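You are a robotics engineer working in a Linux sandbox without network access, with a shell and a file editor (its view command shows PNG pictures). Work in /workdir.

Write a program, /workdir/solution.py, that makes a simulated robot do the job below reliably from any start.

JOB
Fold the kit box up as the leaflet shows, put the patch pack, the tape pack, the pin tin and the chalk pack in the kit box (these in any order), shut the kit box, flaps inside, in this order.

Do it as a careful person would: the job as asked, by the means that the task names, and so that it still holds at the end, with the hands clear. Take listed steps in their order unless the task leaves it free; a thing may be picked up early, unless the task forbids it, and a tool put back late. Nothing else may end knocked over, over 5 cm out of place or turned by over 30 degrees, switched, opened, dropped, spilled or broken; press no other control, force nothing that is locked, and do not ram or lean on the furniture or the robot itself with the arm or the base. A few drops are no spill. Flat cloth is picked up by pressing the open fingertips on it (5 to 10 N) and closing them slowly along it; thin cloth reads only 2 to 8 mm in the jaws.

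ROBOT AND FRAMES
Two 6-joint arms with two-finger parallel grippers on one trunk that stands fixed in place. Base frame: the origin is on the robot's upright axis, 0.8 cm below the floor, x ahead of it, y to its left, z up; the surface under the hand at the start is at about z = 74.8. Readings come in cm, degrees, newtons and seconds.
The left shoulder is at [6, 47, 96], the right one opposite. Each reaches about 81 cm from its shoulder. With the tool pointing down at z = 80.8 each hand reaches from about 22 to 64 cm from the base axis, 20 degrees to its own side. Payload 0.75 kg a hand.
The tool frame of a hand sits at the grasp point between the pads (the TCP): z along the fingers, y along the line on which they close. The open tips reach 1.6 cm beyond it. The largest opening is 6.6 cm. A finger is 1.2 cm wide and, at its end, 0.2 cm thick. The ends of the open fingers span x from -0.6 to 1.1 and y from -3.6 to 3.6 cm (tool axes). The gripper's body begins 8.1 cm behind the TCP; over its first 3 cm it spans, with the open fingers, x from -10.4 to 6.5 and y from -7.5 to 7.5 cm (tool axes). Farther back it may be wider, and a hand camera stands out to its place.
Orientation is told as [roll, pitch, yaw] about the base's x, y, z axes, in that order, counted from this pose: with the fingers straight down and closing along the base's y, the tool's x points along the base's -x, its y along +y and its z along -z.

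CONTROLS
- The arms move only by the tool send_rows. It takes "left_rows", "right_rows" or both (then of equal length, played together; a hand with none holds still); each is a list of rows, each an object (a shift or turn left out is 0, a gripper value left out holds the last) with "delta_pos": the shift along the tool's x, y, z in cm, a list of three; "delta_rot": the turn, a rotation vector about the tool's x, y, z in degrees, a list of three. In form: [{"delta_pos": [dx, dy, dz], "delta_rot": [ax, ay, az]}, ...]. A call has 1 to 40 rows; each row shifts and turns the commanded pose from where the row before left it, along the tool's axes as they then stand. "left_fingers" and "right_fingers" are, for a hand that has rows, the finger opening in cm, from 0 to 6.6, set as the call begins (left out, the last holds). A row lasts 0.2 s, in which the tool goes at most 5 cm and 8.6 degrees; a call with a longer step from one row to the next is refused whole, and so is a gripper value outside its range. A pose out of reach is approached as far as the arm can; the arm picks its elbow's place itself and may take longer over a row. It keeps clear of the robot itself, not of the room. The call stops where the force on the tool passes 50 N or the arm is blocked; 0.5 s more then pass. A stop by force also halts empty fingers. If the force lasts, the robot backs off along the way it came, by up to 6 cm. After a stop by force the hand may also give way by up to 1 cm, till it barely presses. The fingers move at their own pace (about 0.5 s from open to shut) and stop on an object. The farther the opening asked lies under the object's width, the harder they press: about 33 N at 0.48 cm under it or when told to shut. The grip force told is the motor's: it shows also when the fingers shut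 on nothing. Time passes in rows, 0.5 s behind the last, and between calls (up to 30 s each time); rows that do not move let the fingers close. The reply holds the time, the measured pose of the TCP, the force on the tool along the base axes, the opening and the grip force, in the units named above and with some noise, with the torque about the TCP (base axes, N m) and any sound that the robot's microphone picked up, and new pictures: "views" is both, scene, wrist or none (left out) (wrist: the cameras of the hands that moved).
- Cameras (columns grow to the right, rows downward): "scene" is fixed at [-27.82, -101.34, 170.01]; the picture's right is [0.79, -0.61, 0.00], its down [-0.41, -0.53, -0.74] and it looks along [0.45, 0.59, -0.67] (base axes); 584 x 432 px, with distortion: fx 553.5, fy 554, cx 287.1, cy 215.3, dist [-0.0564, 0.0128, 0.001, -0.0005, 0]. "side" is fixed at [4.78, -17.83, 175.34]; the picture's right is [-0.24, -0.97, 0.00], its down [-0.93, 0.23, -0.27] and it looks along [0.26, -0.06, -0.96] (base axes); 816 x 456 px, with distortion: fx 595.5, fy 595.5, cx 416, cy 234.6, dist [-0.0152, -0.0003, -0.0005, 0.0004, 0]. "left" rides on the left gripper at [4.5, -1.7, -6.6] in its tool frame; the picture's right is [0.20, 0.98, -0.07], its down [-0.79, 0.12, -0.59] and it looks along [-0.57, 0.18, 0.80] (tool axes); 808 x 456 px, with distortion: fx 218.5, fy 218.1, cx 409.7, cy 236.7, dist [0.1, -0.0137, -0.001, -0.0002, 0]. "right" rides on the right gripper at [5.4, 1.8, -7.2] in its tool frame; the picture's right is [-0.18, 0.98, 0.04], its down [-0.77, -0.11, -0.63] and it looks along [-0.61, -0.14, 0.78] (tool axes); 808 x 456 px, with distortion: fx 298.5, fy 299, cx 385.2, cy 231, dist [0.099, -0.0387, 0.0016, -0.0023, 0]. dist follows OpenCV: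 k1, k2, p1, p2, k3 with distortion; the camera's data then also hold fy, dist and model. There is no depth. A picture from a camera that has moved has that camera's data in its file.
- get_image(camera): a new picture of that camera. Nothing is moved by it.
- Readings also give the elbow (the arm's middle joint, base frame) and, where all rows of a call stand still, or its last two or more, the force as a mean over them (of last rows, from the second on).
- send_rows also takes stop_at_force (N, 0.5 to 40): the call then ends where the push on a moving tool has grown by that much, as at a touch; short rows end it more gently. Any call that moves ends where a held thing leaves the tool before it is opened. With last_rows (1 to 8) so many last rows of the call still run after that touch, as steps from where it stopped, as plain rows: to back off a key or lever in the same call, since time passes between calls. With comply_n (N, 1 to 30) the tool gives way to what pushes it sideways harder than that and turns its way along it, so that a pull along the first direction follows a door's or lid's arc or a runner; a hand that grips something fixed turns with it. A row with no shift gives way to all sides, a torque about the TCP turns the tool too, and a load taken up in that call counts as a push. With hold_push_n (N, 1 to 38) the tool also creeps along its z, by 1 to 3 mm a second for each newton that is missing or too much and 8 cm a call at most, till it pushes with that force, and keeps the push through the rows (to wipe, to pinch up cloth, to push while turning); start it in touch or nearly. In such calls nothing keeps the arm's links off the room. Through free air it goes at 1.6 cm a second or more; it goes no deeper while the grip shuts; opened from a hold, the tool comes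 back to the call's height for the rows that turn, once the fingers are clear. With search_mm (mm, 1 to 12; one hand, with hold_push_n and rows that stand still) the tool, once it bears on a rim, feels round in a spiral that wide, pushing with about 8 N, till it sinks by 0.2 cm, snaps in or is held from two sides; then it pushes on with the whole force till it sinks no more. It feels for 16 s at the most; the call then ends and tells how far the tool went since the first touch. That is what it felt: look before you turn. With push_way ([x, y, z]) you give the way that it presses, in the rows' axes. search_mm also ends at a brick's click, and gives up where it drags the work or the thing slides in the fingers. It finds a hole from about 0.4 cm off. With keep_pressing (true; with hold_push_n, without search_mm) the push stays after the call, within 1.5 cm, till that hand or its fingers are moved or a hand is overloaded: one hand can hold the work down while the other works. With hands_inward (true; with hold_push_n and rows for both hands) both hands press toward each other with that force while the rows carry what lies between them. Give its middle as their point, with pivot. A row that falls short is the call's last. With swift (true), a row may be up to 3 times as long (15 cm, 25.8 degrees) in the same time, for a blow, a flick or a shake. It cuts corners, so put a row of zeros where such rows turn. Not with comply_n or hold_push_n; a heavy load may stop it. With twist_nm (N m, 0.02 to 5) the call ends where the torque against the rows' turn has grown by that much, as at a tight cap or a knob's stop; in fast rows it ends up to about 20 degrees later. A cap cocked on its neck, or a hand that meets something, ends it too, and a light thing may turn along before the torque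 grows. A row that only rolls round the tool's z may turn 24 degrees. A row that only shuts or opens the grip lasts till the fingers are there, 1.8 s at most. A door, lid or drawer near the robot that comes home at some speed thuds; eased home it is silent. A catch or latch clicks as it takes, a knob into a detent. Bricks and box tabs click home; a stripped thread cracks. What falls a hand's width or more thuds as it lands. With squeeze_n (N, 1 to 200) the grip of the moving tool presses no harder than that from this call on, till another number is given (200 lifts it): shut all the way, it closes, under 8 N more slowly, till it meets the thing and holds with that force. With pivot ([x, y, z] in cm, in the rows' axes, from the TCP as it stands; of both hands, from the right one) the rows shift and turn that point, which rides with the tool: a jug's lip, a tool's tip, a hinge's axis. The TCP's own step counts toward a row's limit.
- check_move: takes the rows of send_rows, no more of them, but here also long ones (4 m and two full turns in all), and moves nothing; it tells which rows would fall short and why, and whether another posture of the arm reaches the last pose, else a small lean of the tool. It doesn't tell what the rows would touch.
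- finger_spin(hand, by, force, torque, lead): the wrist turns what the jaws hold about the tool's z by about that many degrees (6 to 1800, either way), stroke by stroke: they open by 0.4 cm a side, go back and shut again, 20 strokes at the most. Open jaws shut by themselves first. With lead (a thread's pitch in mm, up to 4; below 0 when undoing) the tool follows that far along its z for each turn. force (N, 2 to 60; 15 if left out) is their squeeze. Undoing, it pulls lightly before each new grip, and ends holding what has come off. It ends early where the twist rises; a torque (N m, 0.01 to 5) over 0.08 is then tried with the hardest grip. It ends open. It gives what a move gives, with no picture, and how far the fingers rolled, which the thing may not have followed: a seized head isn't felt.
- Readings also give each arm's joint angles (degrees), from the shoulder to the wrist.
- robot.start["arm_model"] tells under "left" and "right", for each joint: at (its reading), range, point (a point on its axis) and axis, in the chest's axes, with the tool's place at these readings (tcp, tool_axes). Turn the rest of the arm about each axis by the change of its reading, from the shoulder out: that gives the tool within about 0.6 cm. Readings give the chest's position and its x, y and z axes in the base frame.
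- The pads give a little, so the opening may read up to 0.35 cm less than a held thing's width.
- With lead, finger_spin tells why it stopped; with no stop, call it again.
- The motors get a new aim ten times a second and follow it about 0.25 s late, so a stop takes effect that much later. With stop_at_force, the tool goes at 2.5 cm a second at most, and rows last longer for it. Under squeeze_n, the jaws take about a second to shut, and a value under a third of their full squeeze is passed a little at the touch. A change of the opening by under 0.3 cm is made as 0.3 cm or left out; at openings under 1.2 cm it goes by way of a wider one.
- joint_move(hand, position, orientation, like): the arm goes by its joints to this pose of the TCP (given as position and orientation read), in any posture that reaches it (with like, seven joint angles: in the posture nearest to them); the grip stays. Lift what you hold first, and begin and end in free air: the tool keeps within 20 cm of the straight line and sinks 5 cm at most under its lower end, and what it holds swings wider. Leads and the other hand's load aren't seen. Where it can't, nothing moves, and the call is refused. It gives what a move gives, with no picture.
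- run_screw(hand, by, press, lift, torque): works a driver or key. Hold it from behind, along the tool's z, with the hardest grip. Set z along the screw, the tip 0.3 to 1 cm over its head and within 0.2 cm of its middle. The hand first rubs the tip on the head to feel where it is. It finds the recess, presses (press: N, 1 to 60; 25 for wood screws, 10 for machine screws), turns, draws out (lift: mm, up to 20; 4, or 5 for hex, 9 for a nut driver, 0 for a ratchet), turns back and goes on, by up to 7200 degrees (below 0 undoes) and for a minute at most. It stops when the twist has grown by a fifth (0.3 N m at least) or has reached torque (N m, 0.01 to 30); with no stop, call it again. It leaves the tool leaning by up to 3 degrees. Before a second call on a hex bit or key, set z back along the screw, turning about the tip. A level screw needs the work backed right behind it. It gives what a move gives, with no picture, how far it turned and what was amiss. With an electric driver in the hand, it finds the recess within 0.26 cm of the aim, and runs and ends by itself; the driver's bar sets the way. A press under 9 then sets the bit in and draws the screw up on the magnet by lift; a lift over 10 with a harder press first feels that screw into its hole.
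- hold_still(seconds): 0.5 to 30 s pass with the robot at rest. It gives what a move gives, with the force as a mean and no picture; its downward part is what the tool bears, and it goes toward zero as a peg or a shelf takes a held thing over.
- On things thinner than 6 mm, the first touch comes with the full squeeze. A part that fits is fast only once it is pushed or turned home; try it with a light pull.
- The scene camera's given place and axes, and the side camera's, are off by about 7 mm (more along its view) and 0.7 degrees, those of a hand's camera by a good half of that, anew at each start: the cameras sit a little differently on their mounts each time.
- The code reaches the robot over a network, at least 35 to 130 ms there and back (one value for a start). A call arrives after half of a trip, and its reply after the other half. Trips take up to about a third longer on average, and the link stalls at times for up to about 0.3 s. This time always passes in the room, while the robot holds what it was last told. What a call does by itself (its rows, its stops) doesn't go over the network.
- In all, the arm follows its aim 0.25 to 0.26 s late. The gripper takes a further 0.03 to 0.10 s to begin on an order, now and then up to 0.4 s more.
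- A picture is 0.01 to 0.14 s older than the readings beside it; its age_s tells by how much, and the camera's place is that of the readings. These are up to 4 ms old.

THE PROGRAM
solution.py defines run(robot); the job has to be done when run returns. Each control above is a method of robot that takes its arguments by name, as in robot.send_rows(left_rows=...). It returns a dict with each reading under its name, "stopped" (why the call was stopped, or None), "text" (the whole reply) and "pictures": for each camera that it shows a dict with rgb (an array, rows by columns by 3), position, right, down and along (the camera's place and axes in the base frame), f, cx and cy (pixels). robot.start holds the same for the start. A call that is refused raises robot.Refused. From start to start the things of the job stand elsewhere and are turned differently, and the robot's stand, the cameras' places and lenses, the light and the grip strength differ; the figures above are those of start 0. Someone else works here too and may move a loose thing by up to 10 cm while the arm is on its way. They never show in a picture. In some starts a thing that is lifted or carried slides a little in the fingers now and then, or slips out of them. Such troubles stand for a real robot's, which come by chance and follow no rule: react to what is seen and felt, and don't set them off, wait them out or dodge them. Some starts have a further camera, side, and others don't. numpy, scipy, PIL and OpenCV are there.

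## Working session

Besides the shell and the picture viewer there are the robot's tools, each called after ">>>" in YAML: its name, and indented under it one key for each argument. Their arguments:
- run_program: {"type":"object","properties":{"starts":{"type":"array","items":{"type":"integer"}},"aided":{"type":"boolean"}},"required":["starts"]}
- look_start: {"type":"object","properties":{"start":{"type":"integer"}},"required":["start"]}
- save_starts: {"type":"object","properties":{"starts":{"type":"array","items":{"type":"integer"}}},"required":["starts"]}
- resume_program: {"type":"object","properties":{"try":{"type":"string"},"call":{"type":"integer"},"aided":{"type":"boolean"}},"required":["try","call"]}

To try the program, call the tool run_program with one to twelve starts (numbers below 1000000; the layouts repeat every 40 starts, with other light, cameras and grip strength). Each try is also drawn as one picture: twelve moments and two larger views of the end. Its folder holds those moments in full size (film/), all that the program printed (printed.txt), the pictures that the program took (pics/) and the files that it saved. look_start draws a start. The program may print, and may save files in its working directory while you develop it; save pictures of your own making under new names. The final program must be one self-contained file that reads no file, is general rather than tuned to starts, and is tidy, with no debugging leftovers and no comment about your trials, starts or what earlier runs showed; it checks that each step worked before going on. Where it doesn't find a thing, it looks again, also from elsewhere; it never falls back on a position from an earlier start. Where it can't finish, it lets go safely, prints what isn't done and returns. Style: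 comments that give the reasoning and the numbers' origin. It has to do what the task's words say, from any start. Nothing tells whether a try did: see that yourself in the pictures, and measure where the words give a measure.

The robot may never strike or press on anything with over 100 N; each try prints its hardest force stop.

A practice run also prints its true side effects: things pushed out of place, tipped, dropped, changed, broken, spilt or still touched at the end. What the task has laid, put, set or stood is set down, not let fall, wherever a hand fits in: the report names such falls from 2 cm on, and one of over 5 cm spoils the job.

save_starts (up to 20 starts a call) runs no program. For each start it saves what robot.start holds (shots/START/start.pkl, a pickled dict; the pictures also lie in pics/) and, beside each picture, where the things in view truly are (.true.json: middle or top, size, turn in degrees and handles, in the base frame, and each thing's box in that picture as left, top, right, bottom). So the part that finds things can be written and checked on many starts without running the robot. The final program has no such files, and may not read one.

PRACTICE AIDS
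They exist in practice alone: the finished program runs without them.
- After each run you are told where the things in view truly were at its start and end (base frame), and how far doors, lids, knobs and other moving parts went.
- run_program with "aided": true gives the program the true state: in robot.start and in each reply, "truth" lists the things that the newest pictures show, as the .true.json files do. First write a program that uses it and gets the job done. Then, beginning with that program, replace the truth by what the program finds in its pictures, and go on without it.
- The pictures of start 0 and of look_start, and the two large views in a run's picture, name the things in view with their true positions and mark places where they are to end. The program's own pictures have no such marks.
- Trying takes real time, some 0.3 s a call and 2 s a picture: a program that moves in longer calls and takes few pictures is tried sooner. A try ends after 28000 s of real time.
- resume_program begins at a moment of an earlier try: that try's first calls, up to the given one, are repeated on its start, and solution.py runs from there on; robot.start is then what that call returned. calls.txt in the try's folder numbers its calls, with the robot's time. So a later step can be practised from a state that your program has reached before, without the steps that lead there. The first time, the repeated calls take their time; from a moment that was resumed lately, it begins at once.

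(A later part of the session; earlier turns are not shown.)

>>> run_program:
  starts: [136,142,156,158,160,171,185,193,125,186]
  aided: true

```text
start 136: the program ran to its end; ended at 2293 s after 1370 calls; force stops 0; side effects: none; picture: runs/092_start136/film.png
truly, at the start (base frame, cm): kit box middle [39.7, -24.1, 74.2], turned 161.0 degrees; patch pack middle [31.9, -0.3, 75.0], turned 6.0 degrees; kit box inside top [39.6, -24.3, 74.3], turned 161.0 degrees; tape pack middle [54.1, 15.1, 74.9], turned -68.0 degrees; pin tin middle [33.1, 12.0, 75.0], turned 61.0 degrees; chalk pack middle [47.9, 8.7, 74.9], turned 109.0 degrees; kit box right side middle [29.0, -20.5, 74.2], turned to -0.0 degrees (shut 90.0, open 0.0); kit box front wall middle [43.2, -13.9, 74.2], turned to -0.0 degrees (shut 90.0, open 0.0); kit box right front ear middle [32.5, -10.3, 74.2], turned to -0.0 degrees (shut 90.0, open 0.0); kit box back wall middle [36.2, -34.4, 74.2], turned to -0.0 degrees (shut 90.0, open 0.0); kit box right back ear middle [25.5, -30.7, 74.2], turned to 0.0 degrees (shut 90.0, open 0.0); side wall middle [48.5, 26.5, 80.1], turned -70.0 degrees; kit box wall top middle [44.2, -11.0, 74.2], turned to -0.0 degrees (shut 90.0, open 0.0); kit box left side middle [50.4, -27.8, 74.2], turned to -0.0 degrees (shut 90.0, open 0.0); kit box inner wall middle [45.1, -8.3, 74.2], turned to -0.0 degrees (shut 90.0, open 0.0); side wall middle [46.5, 32.1, 80.1], turned -70.0 degrees
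truly, at the end (base frame, cm): kit box middle [36.0, -8.7, 74.2], turned 138.0 degrees; kit box inside top [35.9, -8.8, 74.3], turned 138.0 degrees; reel rod middle [42.1, 40.3, 81.1], turned 103.0 degrees; rod collar middle [30.8, 34.3, 74.5], turned 85.0 degrees; rod collar middle [29.2, 41.8, 74.5], turned 114.0 degrees; side wall middle [46.5, 32.1, 80.1], turned -70.0 degrees; reel rod middle [51.1, 42.4, 81.1], turned 103.0 degrees; side wall middle [48.5, 26.5, 80.1], turned -70.0 degrees; rod block middle [46.6, 41.4, 75.5], turned -77.0 degrees; slotted block middle [47.5, 29.3, 75.2], turned -70.0 degrees; kit box back wall middle [30.5, -14.8, 76.8], turned to 89.7 degrees (shut 90.0, open 0.0); dispenser base middle [50.5, 56.7, 75.2], turned -83.0 degrees; kit box left lid wing middle [41.9, -14.4, 77.0], turned to 88.0 degrees (shut 90.0, open 0.0); kit box left side middle [42.4, -14.5, 76.8], turned to 89.6 degrees (shut 90.0, open 0.0); kit box lid middle [35.6, -9.1, 79.1], turned to 93.2 degrees (shut 90.0, open 0.0)
truly, parts that move: kit box right side turns from 90 (shut) to 0 (open) degrees: -0 at the start, -0 to 141.5 on the way, 89.6 at the end; kit box front wall turns from 90 (shut) to 0 (open) degrees: -0 at the start, -0.4 to 90.5 on the way, 89.5 at the end; kit box right front ear turns from 90 (shut) to 0 (open) degrees: -0 at the start, -14.5 to 165.3 on the way, 89.6 at the end; kit box back wall turns from 90 (shut) to 0 (open) degrees: -0 at the start, -0.6 to 90.6 on the way, 89.7 at the end; kit box right back ear turns from 90 (shut) to 0 (open) degrees: 0 at the start, -14.5 to 155.7 on the way, 90 at the end; kit box wall top turns from 90 (shut) to 0 (open) degrees: -0 at the start, -0.3 to 85.2 on the way, 83.9 at the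 end; kit box left side turns from 90 (shut) to 0 (open) degrees: -0 at the start, -0 to 142.2 on the way, 89.6 at the end; kit box inner wall turns from 90 (shut) to 0 (open) degrees: -0 at the start, -0.4 to 131.2 on the way, 95.2 at the end
The kit box is folded, packed and shut.
sim 2293 real 2390

start 142: the program ran to its end; ended at 2318 s after 1362 calls; force stops 1, the hardest at 50 N; side effects: none; picture: runs/092_start142/film.png
truly, at the start (base frame, cm): kit box middle [37.7, -16.9, 75.1], turned 170.0 degrees; patch pack middle [37.1, 25.0, 76.0], turned 106.0 degrees; kit box inside top [37.6, -17.1, 75.2], turned 170.0 degrees; tape pack middle [48.4, 15.9, 75.8], turned 171.0 degrees; pin tin middle [57.9, 13.4, 75.9], turned 175.0 degrees; chalk pack middle [52.3, 0.4, 75.9], turned 26.0 degrees; kit box right side middle [26.5, -15.0, 75.1], turned to -0.0 degrees (shut 90.0, open 0.0); kit box right back ear middle [24.7, -25.6, 75.1], turned to 0.0 degrees (shut 90.0, open 0.0); kit box back wall middle [35.9, -27.6, 75.1], turned to -0.0 degrees (shut 90.0, open 0.0); kit box right front ear middle [28.3, -4.4, 75.1], turned to -0.0 degrees (shut 90.0, open 0.0); kit box front wall middle [39.5, -6.2, 75.1], turned to -0.0 degrees (shut 90.0, open 0.0); kit box wall top middle [40.0, -3.3, 75.1], turned to -0.0 degrees (shut 90.0, open 0.0); kit box left side middle [48.8, -18.8, 75.1], turned to -0.0 degrees (shut 90.0, open 0.0); kit box inner wall middle [40.4, -0.4, 75.1], turned to -0.0 degrees (shut 90.0, open 0.0); kit box left back ear middle [47.0, -29.4, 75.1], turned to 0.0 degrees (shut 90.0, open 0.0); kit box left front ear middle [50.6, -8.2, 75.1], turned to -0.0 degrees (shut 90.0, open 0.0)
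truly, at the end (base frame, cm): kit box middle [35.3, -7.5, 75.1], turned 138.0 degrees; kit box inside top [35.2, -7.7, 75.2], turned 138.0 degrees; rod collar middle [41.2, 46.8, 75.4], turned 86.0 degrees; side wall middle [52.2, 33.0, 80.9], turned -135.0 degrees; reel rod middle [54.2, 49.3, 81.9], turned 83.0 degrees; side wall middle [56.3, 37.2, 80.9], turned -135.0 degrees; kit box back wall middle [29.9, -13.6, 77.7], turned to 90.5 degrees (shut 90.0, open 0.0); rod collar middle [45.0, 57.3, 75.4], turned 51.0 degrees; slotted block middle [54.2, 35.1, 76.1], turned -135.0 degrees; kit box left lid wing middle [41.3, -13.2, 77.9], turned to 88.0 degrees (shut 90.0, open 0.0); kit box left side middle [41.8, -13.3, 77.7], turned to 89.7 degrees (shut 90.0, open 0.0); kit box lid middle [35.0, -7.9, 80.0], turned to 92.4 degrees (shut 90.0, open 0.0); rod block middle [58.7, 48.8, 76.3], turned -97.0 degrees
truly, parts that move: kit box right side turns from 90 (shut) to 0 (open) degrees: -0 at the start, -0 to 140 on the way, 89.8 at the end; kit box right back ear turns from 90 (shut) to 0 (open) degrees: 0 at the start, -12.5 to 159 on the way, 94.1 at the end; kit box back wall turns from 90 (shut) to 0 (open) degrees: -0 at the start, -1 to 90.6 on the way, 90.5 at the end; kit box right front ear turns from 90 (shut) to 0 (open) degrees: -0 at the start, -12.5 to 158.7 on the way, 89.6 at the end; kit box front wall turns from 90 (shut) to 0 (open) degrees: -0 at the start, -0.1 to 90.5 on the way, 89.5 at the end; kit box wall top turns from 90 (shut) to 0 (open) degrees: -0 at the start, -0.3 to 94 on the way, 92.1 at the end; kit box left side turns from 90 (shut) to 0 (open) degrees: -0 at the start, -0 to 140.7 on the way, 89.7 at the end; kit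 box inner wall turns from 90 (shut) to 0 (open) degrees: -0 at the start, -0.4 to 133.7 on the way, 87.1 at the end
The kit box is folded, packed and shut.
sim 2317 real 2416

start 156: the program ran to its end; ended at 2317 s after 1335 calls; force stops 0; side effects: none; picture: runs/092_start156/film.png
truly, at the start (base frame, cm): kit box middle [34.5, -11.3, 73.7], turned 157.0 degrees; patch pack middle [45.2, 22.3, 74.6], turned -60.0 degrees; kit box inside top [34.5, -11.5, 73.9], turned 157.0 degrees; tape pack middle [32.9, 27.2, 74.4], turned 89.0 degrees; pin tin middle [60.8, 15.4, 74.6], turned 18.0 degrees; chalk pack middle [57.7, 21.7, 74.5], turned 137.0 degrees; kit box front wall middle [38.7, -1.3, 73.7], turned to -0.0 degrees (shut 90.0, open 0.0); kit box wall top middle [39.9, 1.5, 73.7], turned to -0.0 degrees (shut 90.0, open 0.0); kit box right front ear middle [28.2, 3.0, 73.7], turned to -0.0 degrees (shut 90.0, open 0.0); kit box right side middle [24.1, -6.9, 73.7], turned to -0.0 degrees (shut 90.0, open 0.0); kit box inner wall middle [41.0, 4.2, 73.7], turned to -0.0 degrees (shut 90.0, open 0.0); kit box left front ear middle [49.1, -5.7, 73.7], turned to -0.0 degrees (shut 90.0, open 0.0); kit box left side middle [45.0, -15.7, 73.7], turned to -0.0 degrees (shut 90.0, open 0.0); kit box back wall middle [30.4, -21.3, 73.7], turned to -0.0 degrees (shut 90.0, open 0.0); kit box right back ear middle [20.0, -16.9, 73.7], turned to 0.0 degrees (shut 90.0, open 0.0); kit box left back ear middle [40.8, -25.6, 73.7], turned to 0.0 degrees (shut 90.0, open 0.0)
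truly, at the end (base frame, cm): kit box inside top [35.6, -7.1, 73.9], turned 142.0 degrees; side wall middle [49.0, 36.4, 79.6], turned -131.0 degrees; side wall middle [52.9, 40.8, 79.6], turned -131.0 degrees; rod collar middle [38.5, 58.6, 74.0], turned 57.0 degrees; slotted block middle [51.0, 38.6, 74.8], turned -131.0 degrees; kit box back wall middle [30.7, -13.5, 76.4], turned to 90.5 degrees (shut 90.0, open 0.0); reel rod middle [53.9, 55.0, 80.2], turned 40.0 degrees; rod collar middle [38.1, 65.3, 74.0], turned 60.0 degrees; reel rod middle [59.4, 48.5, 80.2], turned 40.0 degrees; kit box left lid wing middle [42.1, -12.2, 76.6], turned to 88.1 degrees (shut 90.0, open 0.0); kit box left side middle [42.6, -12.3, 76.4], turned to 89.8 degrees (shut 90.0, open 0.0); kit box lid middle [35.4, -7.4, 78.6], turned to 92.4 degrees (shut 90.0, open 0.0)
truly, parts that move: kit box front wall turns from 90 (shut) to 0 (open) degrees: -0 at the start, -0.1 to 90.5 on the way, 89.5 at the end; kit box wall top turns from 90 (shut) to 0 (open) degrees: -0 at the start, -0.5 to 92.9 on the way, 91.4 at the end; kit box right front ear turns from 90 (shut) to 0 (open) degrees: -0 at the start, -11.2 to 158.6 on the way, 89.6 at the end; kit box right side turns from 90 (shut) to 0 (open) degrees: -0 at the start, -0 to 140.1 on the way, 89.8 at the end; kit box inner wall turns from 90 (shut) to 0 (open) degrees: -0 at the start, -0.4 to 129.9 on the way, 87.8 at the end; kit box left front ear turns from 90 (shut) to 0 (open) degrees: -0 at the start, -12.4 to 160.4 on the way, 89.6 at the end; kit box left side turns from 90 (shut) to 0 (open) degrees: -0 at the start, -0 to 140.7 on the way, 89.8 at the end; kit box back wall turns from 90 (shut) to 0 (open)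 degrees: -0 at the start, -0.4 to 90.6 on the way, 90.5 at the end
The kit box is folded, packed and shut.
sim 2317 real 2404

start 158: the program ran to its end; ended at 2452 s after 1512 calls; force stops 0; side effects: none; picture: runs/092_start158/film.png
truly, at the start (base frame, cm): kit box middle [45.0, -11.9, 74.3], turned -174.0 degrees; patch pack middle [64.5, 18.5, 75.1], turned -133.0 degrees; kit box inside top [45.0, -12.1, 74.4], turned -174.0 degrees; tape pack middle [52.9, 29.0, 75.0], turned -123.0 degrees; pin tin middle [28.9, 12.0, 75.2], turned -101.0 degrees; chalk pack middle [44.9, 14.1, 75.1], turned 128.0 degrees; side wall middle [48.8, 39.7, 80.3], turned -91.0 degrees; side wall middle [48.9, 45.8, 80.3], turned -91.0 degrees; kit box right front ear middle [32.7, -2.3, 74.3], turned to -0.0 degrees (shut 90.0, open 0.0); kit box right side middle [33.8, -13.0, 74.3], turned to -0.0 degrees (shut 90.0, open 0.0); slotted block middle [48.8, 42.7, 75.3], turned -91.0 degrees; kit box front wall middle [44.0, -1.1, 74.3], turned to -0.0 degrees (shut 90.0, open 0.0); reel rod middle [41.4, 55.1, 81.5], turned 93.0 degrees; kit box wall top middle [43.7, 1.8, 74.3], turned to -0.0 degrees (shut 90.0, open 0.0); kit box inner wall middle [43.4, 4.8, 74.3], turned to -0.0 degrees (shut 90.0, open 0.0); rod collar middle [30.4, 46.6, 74.6], turned 55.0 degrees
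truly, at the end (base frame, cm): kit box middle [36.4, -7.8, 74.3], turned 143.0 degrees; kit box inside top [36.2, -8.0, 74.4], turned 143.0 degrees; rod collar middle [30.4, 46.6, 74.6], turned 55.0 degrees; reel rod middle [41.4, 55.1, 81.5], turned 93.0 degrees; side wall middle [48.8, 39.7, 80.3], turned -91.0 degrees; side wall middle [48.9, 45.8, 80.3], turned -91.0 degrees; rod collar middle [33.5, 56.0, 74.6], turned 105.0 degrees; slotted block middle [48.8, 42.7, 75.3], turned -91.0 degrees; reel rod middle [51.0, 55.5, 81.5], turned 93.0 degrees; rod block middle [46.2, 55.3, 75.6], turned -87.0 degrees; kit box back wall middle [31.4, -14.3, 76.9], turned to 90.0 degrees (shut 90.0, open 0.0); kit box left lid wing middle [42.8, -13.0, 77.1], turned to 88.0 degrees (shut 90.0, open 0.0); kit box lid middle [36.0, -8.2, 79.2], turned to 92.8 degrees (shut 90.0, open 0.0); kit box left side middle [43.3, -13.1, 76.9], turned to 89.7 degrees (shut 90.0, open 0.0)
truly, parts that move: kit box right front ear turns from 90 (shut) to 0 (open) degrees: -0 at the start, -4 to 157.7 on the way, 89.6 at the end; kit box right side turns from 90 (shut) to 0 (open) degrees: -0 at the start, -0 to 136.5 on the way, 89.6 at the end; kit box front wall turns from 90 (shut) to 0 (open) degrees: -0 at the start, -0.2 to 91.3 on the way, 89.5 at the end; kit box wall top turns from 90 (shut) to 0 (open) degrees: -0 at the start, -0.4 to 90.5 on the way, 88.8 at the end; kit box inner wall turns from 90 (shut) to 0 (open) degrees: -0 at the start, -0.1 to 128.6 on the way, 90.4 at the end; kit box right lid wing turns from 90 (shut) to 0 (open) degrees: 0 at the start, 0 to 108 on the way, 88 at the end; kit box right back ear turns from 90 (shut) to 0 (open) degrees: 0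 at the start, -3.9 to 156 on the way, 91.4 at the end; kit box lid flap turns from 90 (shut) to 0 (open) degrees: 0 at the start, 0 to 167 on the way, 99.9 at the end
The kit box is folded, packed and shut.
sim 2451 real 2520

start 160: the program ran to its end; ended at 2465 s after 1458 calls; force stops 0; side effects: none; picture: runs/092_start160/film.png
truly, at the start (base frame, cm): kit box middle [36.8, -32.0, 74.9], turned 157.0 degrees; patch pack middle [53.9, -11.6, 75.8], turned 46.0 degrees; kit box inside top [36.7, -32.1, 75.1], turned 157.0 degrees; tape pack middle [49.6, -1.1, 75.7], turned 91.0 degrees; pin tin middle [35.9, 6.1, 75.8], turned -159.0 degrees; chalk pack middle [33.0, -5.8, 75.7], turned -147.0 degrees; kit box back wall middle [32.6, -41.9, 74.9], turned to -0.0 degrees (shut 90.0, open 0.0); kit box right back ear middle [22.2, -37.5, 74.9], turned to 0.0 degrees (shut 90.0, open 0.0); kit box right side middle [26.3, -27.6, 74.9], turned to -0.0 degrees (shut 90.0, open 0.0); kit box left back ear middle [43.0, -46.2, 74.9], turned to 0.0 degrees (shut 90.0, open 0.0); kit box left side middle [47.2, -36.3, 74.9], turned to -0.0 degrees (shut 90.0, open 0.0); kit box lid middle [28.6, -51.4, 74.9], turned to 0.0 degrees (shut 90.0, open 0.0); kit box right front ear middle [30.5, -17.7, 74.9], turned to -0.0 degrees (shut 90.0, open 0.0); kit box front wall middle [41.0, -22.0, 74.9], turned to -0.0 degrees (shut 90.0, open 0.0); kit box right lid wing middle [19.0, -47.8, 74.9], turned to 0.0 degrees (shut 90.0, open 0.0); leaflet middle [62.1, -38.5, 88.1], turned -100.0 degrees
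truly, at the end (base frame, cm): kit box middle [34.3, -7.0, 74.9], turned 152.0 degrees; kit box inside top [34.2, -7.2, 75.1], turned 152.0 degrees; rod collar middle [40.2, 41.7, 75.3], turned 114.0 degrees; reel rod middle [50.4, 30.8, 81.7], turned 99.0 degrees; rod collar middle [40.8, 26.0, 75.3], turned 130.0 degrees; kit box back wall middle [30.5, -14.3, 77.6], turned to 89.6 degrees (shut 90.0, open 0.0); leaflet middle [62.1, -38.5, 88.1], turned -100.0 degrees; rod block middle [54.8, 31.5, 76.2], turned -81.0 degrees; reel rod middle [59.2, 32.2, 81.7], turned 99.0 degrees; side wall middle [55.1, 20.0, 80.8], turned -85.0 degrees; kit box lid middle [34.1, -7.5, 80.0], turned to 92.3 degrees (shut 90.0, open 0.0); kit box left lid wing middle [41.5, -11.1, 77.9], turned to 88.0 degrees (shut 90.0, open 0.0); dispenser base middle [57.5, 49.5, 75.9], turned -100.0 degrees; kit box left side middle [42.0, -11.1, 77.6], turned to 89.5 degrees (shut 90.0, open 0.0)
truly, parts that move: kit box back wall turns from 90 (shut) to 0 (open) degrees: -0 at the start, -0.3 to 90.6 on the way, 89.6 at the end; kit box right back ear turns from 90 (shut) to 0 (open) degrees: 0 at the start, -6.5 to 155.1 on the way, 91.2 at the end; kit box right side turns from 90 (shut) to 0 (open) degrees: -0 at the start, -0 to 137.8 on the way, 89.5 at the end; kit box left back ear turns from 90 (shut) to 0 (open) degrees: 0 at the start, -7.4 to 157 on the way, 91.7 at the end; kit box left side turns from 90 (shut) to 0 (open) degrees: -0 at the start, -0 to 138.2 on the way, 89.5 at the end; kit box lid turns from 90 (shut) to 0 (open) degrees: 0 at the start, 0 to 92.3 on the way, 92.3 at the end; kit box right front ear turns from 90 (shut) to 0 (open) degrees: -0 at the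 start, -6.5 to 159.1 on the way, 89.6 at the end; kit box front wall turns from 90 (shut) to 0 (open) degrees: -0 at the start, -0.1 to 91.2 on the way, 89.5 at the end
The kit box is folded, packed and shut.
sim 2464 real 2520

start 171: the program ran to its end; ended at 3347 s after 1852 calls; force stops 0; side effects: none; picture: runs/092_start171/film.png
truly, at the start (base frame, cm): kit box middle [38.6, -27.0, 73.2], turned -171.0 degrees; patch pack middle [41.4, 3.2, 74.0], turned 110.0 degrees; kit box inside top [38.6, -27.2, 73.3], turned -171.0 degrees; tape pack middle [56.9, 1.1, 73.9], turned -42.0 degrees; pin tin middle [33.9, 17.5, 74.1], turned -14.0 degrees; chalk pack middle [31.4, -0.7, 73.9], turned -146.0 degrees; kit box left side middle [49.8, -25.3, 73.2], turned to -0.0 degrees (shut 90.0, open 0.0); kit box front wall middle [37.0, -16.3, 73.2], turned to -0.0 degrees (shut 90.0, open 0.0); kit box back wall middle [40.2, -37.7, 73.2], turned to -0.0 degrees (shut 90.0, open 0.0); kit box left front ear middle [48.1, -14.7, 73.2], turned to -0.0 degrees (shut 90.0, open 0.0); kit box wall top middle [36.5, -13.3, 73.2], turned to -0.0 degrees (shut 90.0, open 0.0); kit box left back ear middle [51.3, -35.9, 73.2], turned to 0.0 degrees (shut 90.0, open 0.0); kit box right side middle [27.4, -28.7, 73.2], turned to -0.0 degrees (shut 90.0, open 0.0); kit box inner wall middle [36.1, -10.4, 73.2], turned to -0.0 degrees (shut 90.0, open 0.0); leaflet middle [67.7, -29.5, 86.3], turned -98.0 degrees; kit box right front ear middle [25.8, -18.0, 73.2], turned to -0.0 degrees (shut 90.0, open 0.0)
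truly, at the end (base frame, cm): kit box middle [37.5, 3.0, 73.2], turned -162.0 degrees; patch pack middle [35.3, -0.1, 74.3], turned -75.0 degrees; kit box inside top [37.6, 2.9, 73.3], turned -162.0 degrees; tape pack middle [33.9, 4.9, 74.2], turned -163.0 degrees; pin tin middle [40.9, 6.8, 74.4], turned -44.0 degrees; chalk pack middle [37.7, 58.7, 73.9], turned 59.0 degrees; rod collar middle [35.6, 39.5, 73.5], turned 122.0 degrees; reel rod middle [50.3, 41.4, 80.3], turned 102.0 degrees; kit box right lid wing middle [34.8, -18.5, 79.8], turned to 63.2 degrees (shut 90.0, open 0.0); kit box lid flap middle [45.3, -21.5, 82.9], turned to 103.6 degrees (shut 90.0, open 0.0); rod collar middle [37.4, 51.5, 73.5], turned 127.0 degrees; kit box wall top middle [35.1, 10.5, 78.4], turned to 92.3 degrees (shut 90.0, open 0.0); side wall middle [50.5, 21.9, 78.7], turned -123.0 degrees; side wall middle [53.5, 26.6, 78.7], turned -123.0 degrees; kit box front wall middle [35.0, 10.8, 75.8], turned to 89.5 degrees (shut 90.0, open 0.0); kit box inner wall middle [35.3, 10.1, 75.8], turned to 86.9 degrees (shut 90.0, open 0.0)
truly, parts that move: kit box left side turns from 90 (shut) to 0 (open) degrees: -0 at the start, -0 to 139.3 on the way, 89.7 at the end; kit box front wall turns from 90 (shut) to 0 (open) degrees: -0 at the start, -0.1 to 91.8 on the way, 89.5 at the end; kit box back wall turns from 90 (shut) to 0 (open) degrees: -0 at the start, -1.4 to 90.6 on the way, 18.9 at the end; kit box left front ear turns from 90 (shut) to 0 (open) degrees: -0 at the start, -9.7 to 155.5 on the way, 89.6 at the end; kit box wall top turns from 90 (shut) to 0 (open) degrees: -0 at the start, -0.4 to 93.9 on the way, 92.3 at the end; kit box left back ear turns from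 90 (shut) to 0 (open) degrees: 0 at the start, -9.7 to 157 on the way, 92.9 at the end; kit box right side turns from 90 (shut) to 0 (open) degrees: -0 at the start, -0 to 138.4 on the way, 89.4 at the end; kit box inner wall turns from 90 (shut) to 0 (open) degrees: -0 at the start, -0.3 to 134.6 on the way, 86.9 at the end
Stopped: packing the chalk pack did not succeed. Not done: packing the chalk pack; bringing the lid's wings inside; shutting the l
sim 3346 real 2901

start 185: the program ran to its end; ended at 2513 s after 1525 calls; force stops 1, the hardest at 58 N; side effects: none; picture: runs/092_start185/film.png
truly, at the start (base frame, cm): kit box middle [34.7, -14.5, 75.0], turned 137.0 degrees; patch pack middle [46.3, 10.3, 75.9], turned 153.0 degrees; kit box inside top [34.6, -14.7, 75.2], turned 137.0 degrees; tape pack middle [55.6, 6.2, 75.8], turned 79.0 degrees; pin tin middle [37.0, 9.5, 75.9], turned -46.0 degrees; chalk pack middle [36.9, 28.3, 75.8], turned -27.0 degrees; kit box right side middle [26.4, -6.8, 75.0], turned to -0.0 degrees (shut 90.0, open 0.0); kit box right back ear middle [19.1, -14.7, 75.0], turned to 0.0 degrees (shut 90.0, open 0.0); kit box right front ear middle [33.7, 1.0, 75.0], turned to -0.0 degrees (shut 90.0, open 0.0); kit box back wall middle [27.3, -22.5, 75.0], turned to -0.0 degrees (shut 90.0, open 0.0); kit box front wall middle [42.0, -6.6, 75.0], turned to -0.0 degrees (shut 90.0, open 0.0); kit box wall top middle [44.1, -4.4, 75.0], turned to -0.0 degrees (shut 90.0, open 0.0); side wall middle [54.0, 29.2, 81.1], turned -101.0 degrees; kit box right lid wing middle [12.6, -23.3, 75.0], turned to 0.0 degrees (shut 90.0, open 0.0); kit box left side middle [43.0, -22.2, 75.0], turned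 to -0.0 degrees (shut 90.0, open 0.0); kit box inner wall middle [46.1, -2.3, 75.0], turned to -0.0 degrees (shut 90.0, open 0.0)
truly, at the end (base frame, cm): kit box middle [35.2, -6.6, 75.0], turned 139.0 degrees; kit box inside top [35.1, -6.8, 75.2], turned 139.0 degrees; rod collar middle [40.3, 44.8, 75.4], turned 31.0 degrees; reel rod middle [48.7, 45.2, 81.7], turned 87.0 degrees; rod collar middle [43.3, 52.5, 75.4], turned 79.0 degrees; side wall middle [55.2, 35.3, 81.1], turned -101.0 degrees; side wall middle [54.0, 29.2, 81.1], turned -101.0 degrees; kit box back wall middle [29.9, -12.9, 77.7], turned to 89.9 degrees (shut 90.0, open 0.0); rod block middle [53.1, 45.0, 76.3], turned -93.0 degrees; reel rod middle [57.6, 44.8, 81.7], turned 87.0 degrees; slotted block middle [54.6, 32.3, 76.1], turned -101.0 degrees; kit box left lid wing middle [41.3, -12.2, 77.9], turned to 88.0 degrees (shut 90.0, open 0.0); kit box left side middle [41.8, -12.3, 77.7], turned to 89.7 degrees (shut 90.0, open 0.0); leaflet middle [61.8, -25.9, 88.1], turned -99.0 degrees; kit box lid middle [34.9, -7.0, 80.0], turned to 92.8 degrees (shut 90.0, open 0.0)
truly, parts that move: kit box right side turns from 90 (shut) to 0 (open) degrees: -0 at the start, -0 to 142.8 on the way, 89.7 at the end; kit box right back ear turns from 90 (shut) to 0 (open) degrees: 0 at the start, -16.5 to 156 on the way, 92.7 at the end; kit box right front ear turns from 90 (shut) to 0 (open) degrees: -0 at the start, -16.5 to 160.5 on the way, 89.6 at the end; kit box back wall turns from 90 (shut) to 0 (open) degrees: -0 at the start, -0.9 to 90.6 on the way, 89.9 at the end; kit box front wall turns from 90 (shut) to 0 (open) degrees: -0 at the start, -0.1 to 90.6 on the way, 89.5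 at the end; kit box wall top turns from 90 (shut) to 0 (open) degrees: -0 at the start, -0.4 to 92.2 on the way, 90.8 at the end; kit box right lid wing turns from 90 (shut) to 0 (open) degrees: 0 at the start, 0 to 109.6 on the way, 88 at the end; kit box left side turns from 90 (shut) to 0 (open) degrees: -0 at the start, -0 to 139.7 on the way, 89.7 at the end
The kit box is folded, packed and shut.
sim 2512 real 2638

start 193: the program ran to its end; ended at 3082 s after 1881 calls; force stops 1, the hardest at 50 N; side effects: none; picture: runs/092_start193/film.png
truly, at the start (base frame, cm): kit box middle [31.3, -19.2, 73.4], turned 162.0 degrees; patch pack middle [47.5, 17.1, 74.3], turned 26.0 degrees; kit box inside top [31.2, -19.3, 73.6], turned 162.0 degrees; tape pack middle [49.4, 6.8, 74.2], turned -124.0 degrees; pin tin middle [28.1, 11.1, 74.3], turned 2.0 degrees; chalk pack middle [40.9, 24.3, 74.2], turned 130.0 degrees; kit box right front ear middle [23.9, -5.4, 73.4], turned to -0.0 degrees (shut 90.0, open 0.0); kit box front wall middle [34.7, -8.9, 73.4], turned to -0.0 degrees (shut 90.0, open 0.0); kit box right side middle [20.5, -15.6, 73.4], turned to -0.0 degrees (shut 90.0, open 0.0); kit box wall top middle [35.6, -6.0, 73.4], turned to -0.0 degrees (shut 90.0, open 0.0); kit box inner wall middle [36.5, -3.2, 73.4], turned to -0.0 degrees (shut 90.0, open 0.0); side wall middle [52.4, 30.2, 79.2], turned -131.0 degrees; kit box left front ear middle [45.4, -12.5, 73.4], turned to -0.0 degrees (shut 90.0, open 0.0); kit box right back ear middle [17.2, -25.8, 73.4], turned to 0.0 degrees (shut 90.0, open 0.0); kit box back wall middle [27.9, -29.4, 73.4], turned to -0.0 degrees (shut 90.0, open 0.0); kit box left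 side middle [42.0, -22.7, 73.4], turned to -0.0 degrees (shut 90.0, open 0.0)
truly, at the end (base frame, cm): kit box middle [36.8, -6.8, 73.4], turned 137.0 degrees; tape pack middle [36.6, -2.8, 74.5], turned 136.0 degrees; pin tin middle [41.7, -7.7, 74.6], turned -30.0 degrees; reel rod middle [47.1, 48.1, 80.1], turned 80.0 degrees; rod collar middle [37.2, 51.7, 73.8], turned 48.0 degrees; side wall middle [52.4, 30.2, 79.2], turned -131.0 degrees; reel rod middle [55.7, 46.5, 80.1], turned 80.0 degrees; side wall middle [56.2, 34.6, 79.2], turned -131.0 degrees; rod block middle [51.4, 47.3, 74.7], turned -100.0 degrees; slotted block middle [54.3, 32.4, 74.5], turned -131.0 degrees; kit box back wall middle [31.3, -12.8, 76.1], turned to 90.0 degrees (shut 90.0, open 0.0); kit box left lid wing middle [42.9, -12.4, 80.2], turned to 87.4 degrees (shut 90.0, open 0.0); kit box lid middle [36.0, -7.6, 81.9], turned to 65.7 degrees (shut 90.0, open 0.0); kit box left side middle [43.2, -12.6, 76.1], turned to 89.1 degrees (shut 90.0, open 0.0)
truly, parts that move: kit box right front ear turns from 90 (shut) to 0 (open) degrees: -0 at the start, -3 to 158.1 on the way, 89.6 at the end; kit box front wall turns from 90 (shut) to 0 (open) degrees: -0 at the start, -0.1 to 91.2 on the way, 89.5 at the end; kit box right side turns from 90 (shut) to 0 (open) degrees: -0 at the start, -0 to 136 on the way, 89.1 at the end; kit box wall top turns from 90 (shut) to 0 (open) degrees: -0 at the start, -0.6 to 93.9 on the way, 89.7 at the end; kit box inner wall turns from 90 (shut) to 0 (open) degrees: -0 at the start, -0.4 to 136.3 on the way, 89.5 at the end; kit box left front ear turns from 90 (shut) to 0 (open) degrees: -0 at the start, -5.6 to 157.7 on the way,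 89.6 at the end; kit box right back ear turns from 90 (shut) to 0 (open) degrees: 0 at the start, -3 to 156.5 on the way, 90 at the end; kit box back wall turns from 90 (shut) to 0 (open) degrees: -0 at the start, -1.2 to 90.6 on the way, 90 at the end
Stopped: shutting the lid did not succeed. Not done: shutting the lid.
sim 3081 real 3270

start 125: the program ran to its end; ended at 2251 s after 1347 calls; force stops 0; side effects: none; picture: runs/092_start125/film.png
truly, at the start (base frame, cm): kit box middle [42.7, -12.5, 75.1], turned 160.0 degrees; patch pack middle [47.2, 18.7, 75.9], turned 76.0 degrees; kit box inside top [42.6, -12.6, 75.3], turned 160.0 degrees; tape pack middle [53.5, 31.0, 75.8], turned -157.0 degrees; pin tin middle [38.8, 21.2, 76.0], turned -86.0 degrees; chalk pack middle [37.7, 10.1, 75.8], turned 64.0 degrees; side wall middle [38.3, 38.9, 81.2], turned -66.0 degrees; kit box right side middle [32.0, -8.6, 75.1], turned to -0.0 degrees (shut 90.0, open 0.0); kit box right back ear middle [28.4, -18.7, 75.1], turned to 0.0 degrees (shut 90.0, open 0.0); side wall middle [35.8, 44.4, 81.2], turned -66.0 degrees; kit box right front ear middle [35.7, 1.5, 75.1], turned to -0.0 degrees (shut 90.0, open 0.0); slotted block middle [37.0, 41.7, 76.2], turned -66.0 degrees; kit box inner wall middle [48.4, 3.3, 75.1], turned to -0.0 degrees (shut 90.0, open 0.0); kit box back wall middle [39.0, -22.6, 75.1], turned to -0.0 degrees (shut 90.0, open 0.0); kit box wall top middle [47.4, 0.5, 75.1], turned to -0.0 degrees (shut 90.0, open 0.0); kit box right lid wing middle [25.8, -29.2, 75.1], turned to 0.0 degrees (shut 90.0, open 0.0)
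truly, at the end (base frame, cm): kit box inside top [36.4, -8.5, 75.3], turned 144.0 degrees; side wall middle [35.8, 44.4, 81.2], turned -66.0 degrees; side wall middle [38.3, 38.9, 81.2], turned -66.0 degrees; slotted block middle [37.0, 41.7, 76.2], turned -66.0 degrees; reel rod middle [38.7, 55.0, 81.5], turned 87.0 degrees; rod collar middle [20.9, 50.1, 75.4], turned 108.0 degrees; reel rod middle [47.1, 54.5, 81.5], turned 87.0 degrees; rod block middle [42.9, 54.7, 76.3], turned -93.0 degrees; kit box left back ear middle [36.6, -18.0, 77.8], turned to 91.4 degrees (shut 90.0, open 0.0); kit box back wall middle [31.7, -15.0, 77.8], turned to 90.1 degrees (shut 90.0, open 0.0); kit box left lid wing middle [43.0, -13.5, 78.0], turned to 88.0 degrees (shut 90.0, open 0.0); kit box lid middle [36.2, -8.8, 80.0], turned to 92.8 degrees (shut 90.0, open 0.0); kit box left side middle [43.5, -13.5, 77.8], turned to 89.6 degrees (shut 90.0, open 0.0); dispenser base middle [35.7, 68.5, 76.2], turned -73.0 degrees
truly, parts that move: kit box right side turns from 90 (shut) to 0 (open) degrees: -0 at the start, -0 to 136.5 on the way, 89.7 at the end; kit box right back ear turns from 90 (shut) to 0 (open) degrees: 0 at the start, -4 to 155.9 on the way, 91.7 at the end; kit box right front ear turns from 90 (shut) to 0 (open) degrees: -0 at the start, -4 to 160.9 on the way, 89.6 at the end; kit box inner wall turns from 90 (shut) to 0 (open) degrees: -0 at the start, -0.4 to 126.3 on the way, 86.9 at the end; kit box back wall turns from 90 (shut) to 0 (open) degrees: -0 at the start, -0.1 to 90.6 on the way, 90.1 at the end; kit box wall top turns from 90 (shut) to 0 (open) degrees: -0 at the start, -0.2 to 94 on the way, 92.3 at the end; kit box right lid wing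 turns from 90 (shut) to 0 (open) degrees: 0 at the start, 0 to 107.9 on the way, 88 at the end; kit box lid flap turns from 90 (shut) to 0 (open) degrees: 0 at the start, 0 to 168.3 on the way, 101.2 at the end
The kit box is folded, packed and shut.
sim 2251 real 2330

start 186: the program ran to its end; ended at 2388 s after 1455 calls; force stops 2, the hardest at 55 N; side effects: none; picture: runs/092_start186/film.png
truly, at the start (base frame, cm): kit box middle [33.9, -17.6, 73.6], turned 172.0 degrees; patch pack middle [40.0, 12.6, 74.5], turned 152.0 degrees; kit box inside top [33.9, -17.8, 73.8], turned 172.0 degrees; tape pack middle [51.7, 8.0, 74.3], turned -179.0 degrees; pin tin middle [49.6, 22.1, 74.5], turned 49.0 degrees; chalk pack middle [40.2, 23.6, 74.4], turned -37.0 degrees; kit box left side middle [45.1, -19.2, 73.6], turned to -0.0 degrees (shut 90.0, open 0.0); kit box front wall middle [35.5, -6.9, 73.6], turned to -0.0 degrees (shut 90.0, open 0.0); kit box back wall middle [32.4, -28.3, 73.6], turned to -0.0 degrees (shut 90.0, open 0.0); kit box left front ear middle [46.7, -8.6, 73.6], turned to -0.0 degrees (shut 90.0, open 0.0); kit box left back ear middle [43.6, -29.9, 73.6], turned to 0.0 degrees (shut 90.0, open 0.0); kit box wall top middle [35.9, -3.9, 73.6], turned to -0.0 degrees (shut 90.0, open 0.0); kit box right side middle [22.7, -16.0, 73.6], turned to -0.0 degrees (shut 90.0, open 0.0); kit box inner wall middle [36.3, -1.0, 73.6], turned to -0.0 degrees (shut 90.0, open 0.0); kit box right front ear middle [24.3, -5.3, 73.6], turned to -0.0 degrees (shut 90.0, open 0.0); kit box right back ear middle [21.2, -26.6, 73.6], turned to 0.0 degrees (shut 90.0, open 0.0)
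truly, at the end (base frame, cm): kit box middle [35.5, -6.3, 73.6], turned 138.0 degrees; kit box inside top [35.4, -6.5, 73.8], turned 138.0 degrees; rod collar middle [38.8, 46.0, 74.0], turned 62.0 degrees; reel rod middle [47.3, 49.0, 80.4], turned 81.0 degrees; rod collar middle [32.7, 56.1, 74.0], turned 43.0 degrees; side wall middle [50.6, 36.4, 79.1], turned -99.0 degrees; side wall middle [49.7, 30.9, 79.1], turned -99.0 degrees; slotted block middle [50.2, 33.7, 74.6], turned -99.0 degrees; reel rod middle [56.1, 47.6, 80.4], turned 81.0 degrees; rod block middle [51.7, 48.3, 74.9], turned -99.0 degrees; kit box back wall middle [30.1, -12.4, 76.3], turned to 89.8 degrees (shut 90.0, open 0.0); kit box left lid wing middle [41.5, -12.1, 76.5], turned to 88.0 degrees (shut 90.0, open 0.0); kit box left side middle [42.0, -12.1, 76.3], turned to 89.6 degrees (shut 90.0, open 0.0); kit box lid middle [35.2, -6.7, 78.6], turned to 92.8 degrees (shut 90.0, open 0.0)
truly, parts that move: kit box left side turns from 90 (shut) to 0 (open) degrees: -0 at the start, -0 to 137.9 on the way, 89.6 at the end; kit box front wall turns from 90 (shut) to 0 (open) degrees: -0 at the start, -0.1 to 94.7 on the way, 89.5 at the end; kit box back wall turns from 90 (shut) to 0 (open) degrees: -0 at the start, -1.4 to 90.6 on the way, 89.8 at the end; kit box left front ear turns from 90 (shut) to 0 (open) degrees: -0 at the start, -6.7 to 155.6 on the way, 89.6 at the end; kit box left back ear turns from 90 (shut) to 0 (open) degrees: 0 at the start, -6.7 to 157.5 on the way, 90.2 at the end; kit box wall top turns from 90 (shut) to 0 (open) degrees: -0 at the start, -0.3 to 88.4 on the way, 87.1 at the end; kit box right side turns from 90 (shut) to 0 (open) degrees: -0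 at the start, -0 to 138.8 on the way, 89.6 at the end; kit box inner wall turns from 90 (shut) to 0 (open) degrees: -0 at the start, -0.4 to 129.7 on the way, 92.1 at the end
The kit box is folded, packed and shut.
sim 2387 real 2521
```

```bash
cd /workdir; cp -r src dev/src_092; cat > dev/sb.sh <<'E'
# sh dev/sb.sh RUNGLOB -> setbacks of each run with the look after
for r in /workdir/runs/$1; do echo == $(basename $r); awk '/^[a-z]/{step=$0} /^  [a-z]/ && !/moving the box|setting the/{print step ": " $0; f=1} f&&/look|find/{print; f=0}' $r/log.txt | sed 's/  */ /g; s/the move was stopped in//; s/(the readings.*//; s/; the commanded.*//; s/the force on the tool passed its limit//' | cut -c1-130 | head -${2:-14}; done
E
sh dev/sb.sh '092*'
```

```text
== 092_start125
folding up the far wing: the panel's edge slipped off the finger
 [1510] look 0.67 [42. -0. -7.3] d[ 0.1 0. -0.3] fw=4(3) |
== 092_start136
folding up the inner: the pin tin is not properly between the fingers
 [590] look 0.78 [ 39.6 -23.7 -18.9] d[0. 0. 0.] in=21(20) |
locking the front wall: while letting go, a move fell short
locking the front wall: while letting go, a move fell short
locking the front wall: while letting go, a move fell short
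 [1329] look 0.69 [40.7 -3.6 -7.8] d[ 0.1 0.2 -0.3] fr=89(89) ri=88(84) in=98(94) fs=89(89) ns=89(89) |
== 092_start142
folding up the far side:  row 2 (right hand):  at 50 N 
 [325] look 0.89 [ 37.5 -17.1 -9.8] d[-0.4 0.2 -0. ] fs=27(28) |
locking the front wall: a move fell short
locking the front wall: while letting go, a move fell short
locking the front wall: while letting go, a move fell short
locking the front wall: while letting go, a move fell short
 [1356] look 0.81 [40.2 2.2 -7.6] d[0.2 0.1 0.6] fr=89(89) ri=88(92) in=98(86) fs=90(89) ns=90(89) |
packing the patch pack: the box seems to have been moved
 [1991] look 0.74 [37.8 2.7 13.2] d[ 0. 0. -0.2] |
packing the chalk pack: the box seems to have been moved
 [2074] look 0.69 [37.8 2.7 13.3] d[0.1 0. 0.1] |
== 092_start156
locking the front wall: while letting go, a move fell short
locking the front wall: while letting go, a move fell short
locking the front wall: while letting go, a move fell short
 [1382] look 0.65 [40.3 4.1 -7.6] d[ 0.3 -0.1 0.4] fr=89(89) ri=88(91) in=98(87) fs=88(89) ns=91(89) |
== 092_start158
folding up the near wing: the panel's edge slipped off the finger
 [1422] look 0.71 [ 43.9 2.2 -10.3] d[-0.5 -0.4 -1. ] nw=0(0) |
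folding up the near wing: the panel's edge slipped off the finger
 [1460] look 0.69 [ 43.5 1.7 -11.5] d[-0.3 -0.5 -1.2] nw=-1(0) |
folding up the near wing: the panel's edge slipped off the finger
 [1501] look 0.71 [ 43.4 1.2 -12.6] d[-0.1 -0.4 -1.1] nw=-1(0) |
folding up the near wing: the panel's edge slipped off the finger
 [1541] look 0.71 [ 43.5 0.7 -14.4] d[ 0.1 -0.5 -1.8] nw=-1(0) |
folding up the far wing: the panel's edge slipped off the finger
 [1692] look 0.78 [ 46.2 0.4 -12.6] d[0.9 0.1 0.6] fw=0(0) |
packing the patch pack: the box seems to have been moved
 [2186] look 0.71 [37.9 2.3 14.8] d[ 0.1 -0.4 0.3] |
== 092_start160
packing the pin tin:  row 7 (left hand): the held thing left the tool
 [2010] look 0.48 [37.8 1.9 14.2] d[-0. -0. 0.4] |
packing the patch pack: the box seems to have been moved
 [2132] look 0.58 [37.7 2.6 15.3] d[0.1 0.1 0.1] |
shutting the lid: the box seems to have been moved
 [2376] look 0.60 [ 33.9 -7.4 -28. ] d[ 0.6 0.4 -2.4] ba=88(90) li=65(63) |
== 092_start171
packing the chalk pack: the chalk pack slipped out
 [2220] look 0.58 [38.2 3.2 15.6] d[-0. -0. -0.2] |
packing the chalk pack:  row 5 (right hand): the held thing left the tool
 [2301] look 0.41 [37.6 3.3 17.8] d[-0.6 0.1 2.2] |
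packing the chalk pack: the chalk pack is nowhere to be seen
 find ('chalk pack',) {'within': 12} False ('ch', array([34.9, -7.2]), 18, 5.3, 2.7, 'd', array([0., 0.]))
packing the chalk pack: the chalk pack is nowhere to be seen
 [2574] look 0.47 [37.6 3.3 17.7] d[ 0. -0.1 -0.2] |
packing the chalk pack: the chalk pack is nowhere to be seen
 find ('chalk pack',) {'within': 12} False ('ch', array([34.9, -7.2]), 18, 5.3, 2.7, 'd', array([0., 0.]))
packing the chalk pack: the chalk pack is nowhere to be seen
 [2814] look 0.47 [37.6 3.2 17.7] d[ 0. -0. 0.] |
packing the chalk pack: the chalk pack is nowhere to be seen
 [2945] look 0.47 [37.7 3.2 17.7] d[ 0. 0. -0.] |
== 092_start185
folding up the near side: the panel's edge slipped off the finger
 [267] look 0.86 [ 35.3 -14.8 -43.5] d[-0.1 0.2 0.2] ns=5(7) |
folding up the near side: the panel's edge slipped off the finger
 [309] look 0.87 [ 35.3 -14.8 -43.4] d[0. 0. 0.2] ns=8(10) |
folding up the near side: the panel's edge slipped off the finger
 [354] look 0.87 [ 35.2 -14.6 -43.1] d[-0.1 0.2 0.3] ns=9(12) |
folding up the near side: the panel's edge slipped off the finger
 [397] look 0.87 [ 35.2 -14.5 -42.9] d[-0. 0.1 0.2] ns=11(13) |
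folding up the near side:  row 1 (right hand):  at 58 N 
 [431] look 0.92 [ 35.5 -14.8 -42.9] d[ 0.3 -0.3 -0. ] ns=12(14) |
folding up the inner: the patch pack is not properly between the fingers
 [739] look 0.63 [ 36. -14.2 -41.9] d[-0. 0. 0.2] in=1(0) |
== 092_start186
folding up the inner:  row 1 (right hand):  at 52 N 
 [601] look 0.76 [ 40.4 -20.7 0.8] d[-0.2 -0.4 0. ] in=2(0) |
packing the chalk pack: the box seems to have been moved
 [2137] look 0.57 [37.6 3.3 13.4] d[0. 0.1 0.1] |
== 092_start193
turning in the far back ear: the pin tin is not properly between the fingers
 [793] look 0.75 [ 40.7 -26.1 -10.1] d[0. 0. 0.2] fs=82(80) fbe=0(0) |
locking the front wall:  row 3 (right hand):  at 50 N 
 [1448] look 0.77 [37.8 -0. -9.3] d[-0.3 -0. -1.4] fr=52(51) ri=37(34) in=65(78) fs=81(81) ns=83(81) |
bringing the lid's wings inside: the box seems to have been moved
 [2333] look 0.65 [30.4 0.2 1.6] d[ 0.1 -0. -0.3] ba=43(40) li=2(5) tu=107(103) fw=66(63) nw=62(60) |
shutting the lid: a pose is out of the left hand's reach
 [2506] look 0.28 [ 36.3 -6.6 -41. ] d[0.6 1.9 0.8] ba=53(43) li=51(33) | fw=63 nw=60
bringing the lid's wings inside: the box seems to have been moved
 [2622] look 0.73 [ 45.8 -1.8 -21.2] d[-0. 0. 0.5] ba=30(29) li=24(25) tu=101(104) fw=66(63) nw=61(60) |
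shutting the lid: the box seems to have been moved
 [2782] look 0.53 [ 36.7 -6.6 -42.5] d[ 0. 1.3 -3.2] ba=84(85) li=68(68) | nbe=89
shutting the lid: a pose is out of the left hand's reach
 [2827] look 0.53 [ 36.7 -6.6 -42.4] d[-0. 0. 0.1] ba=86(87) li=69(68) |
```

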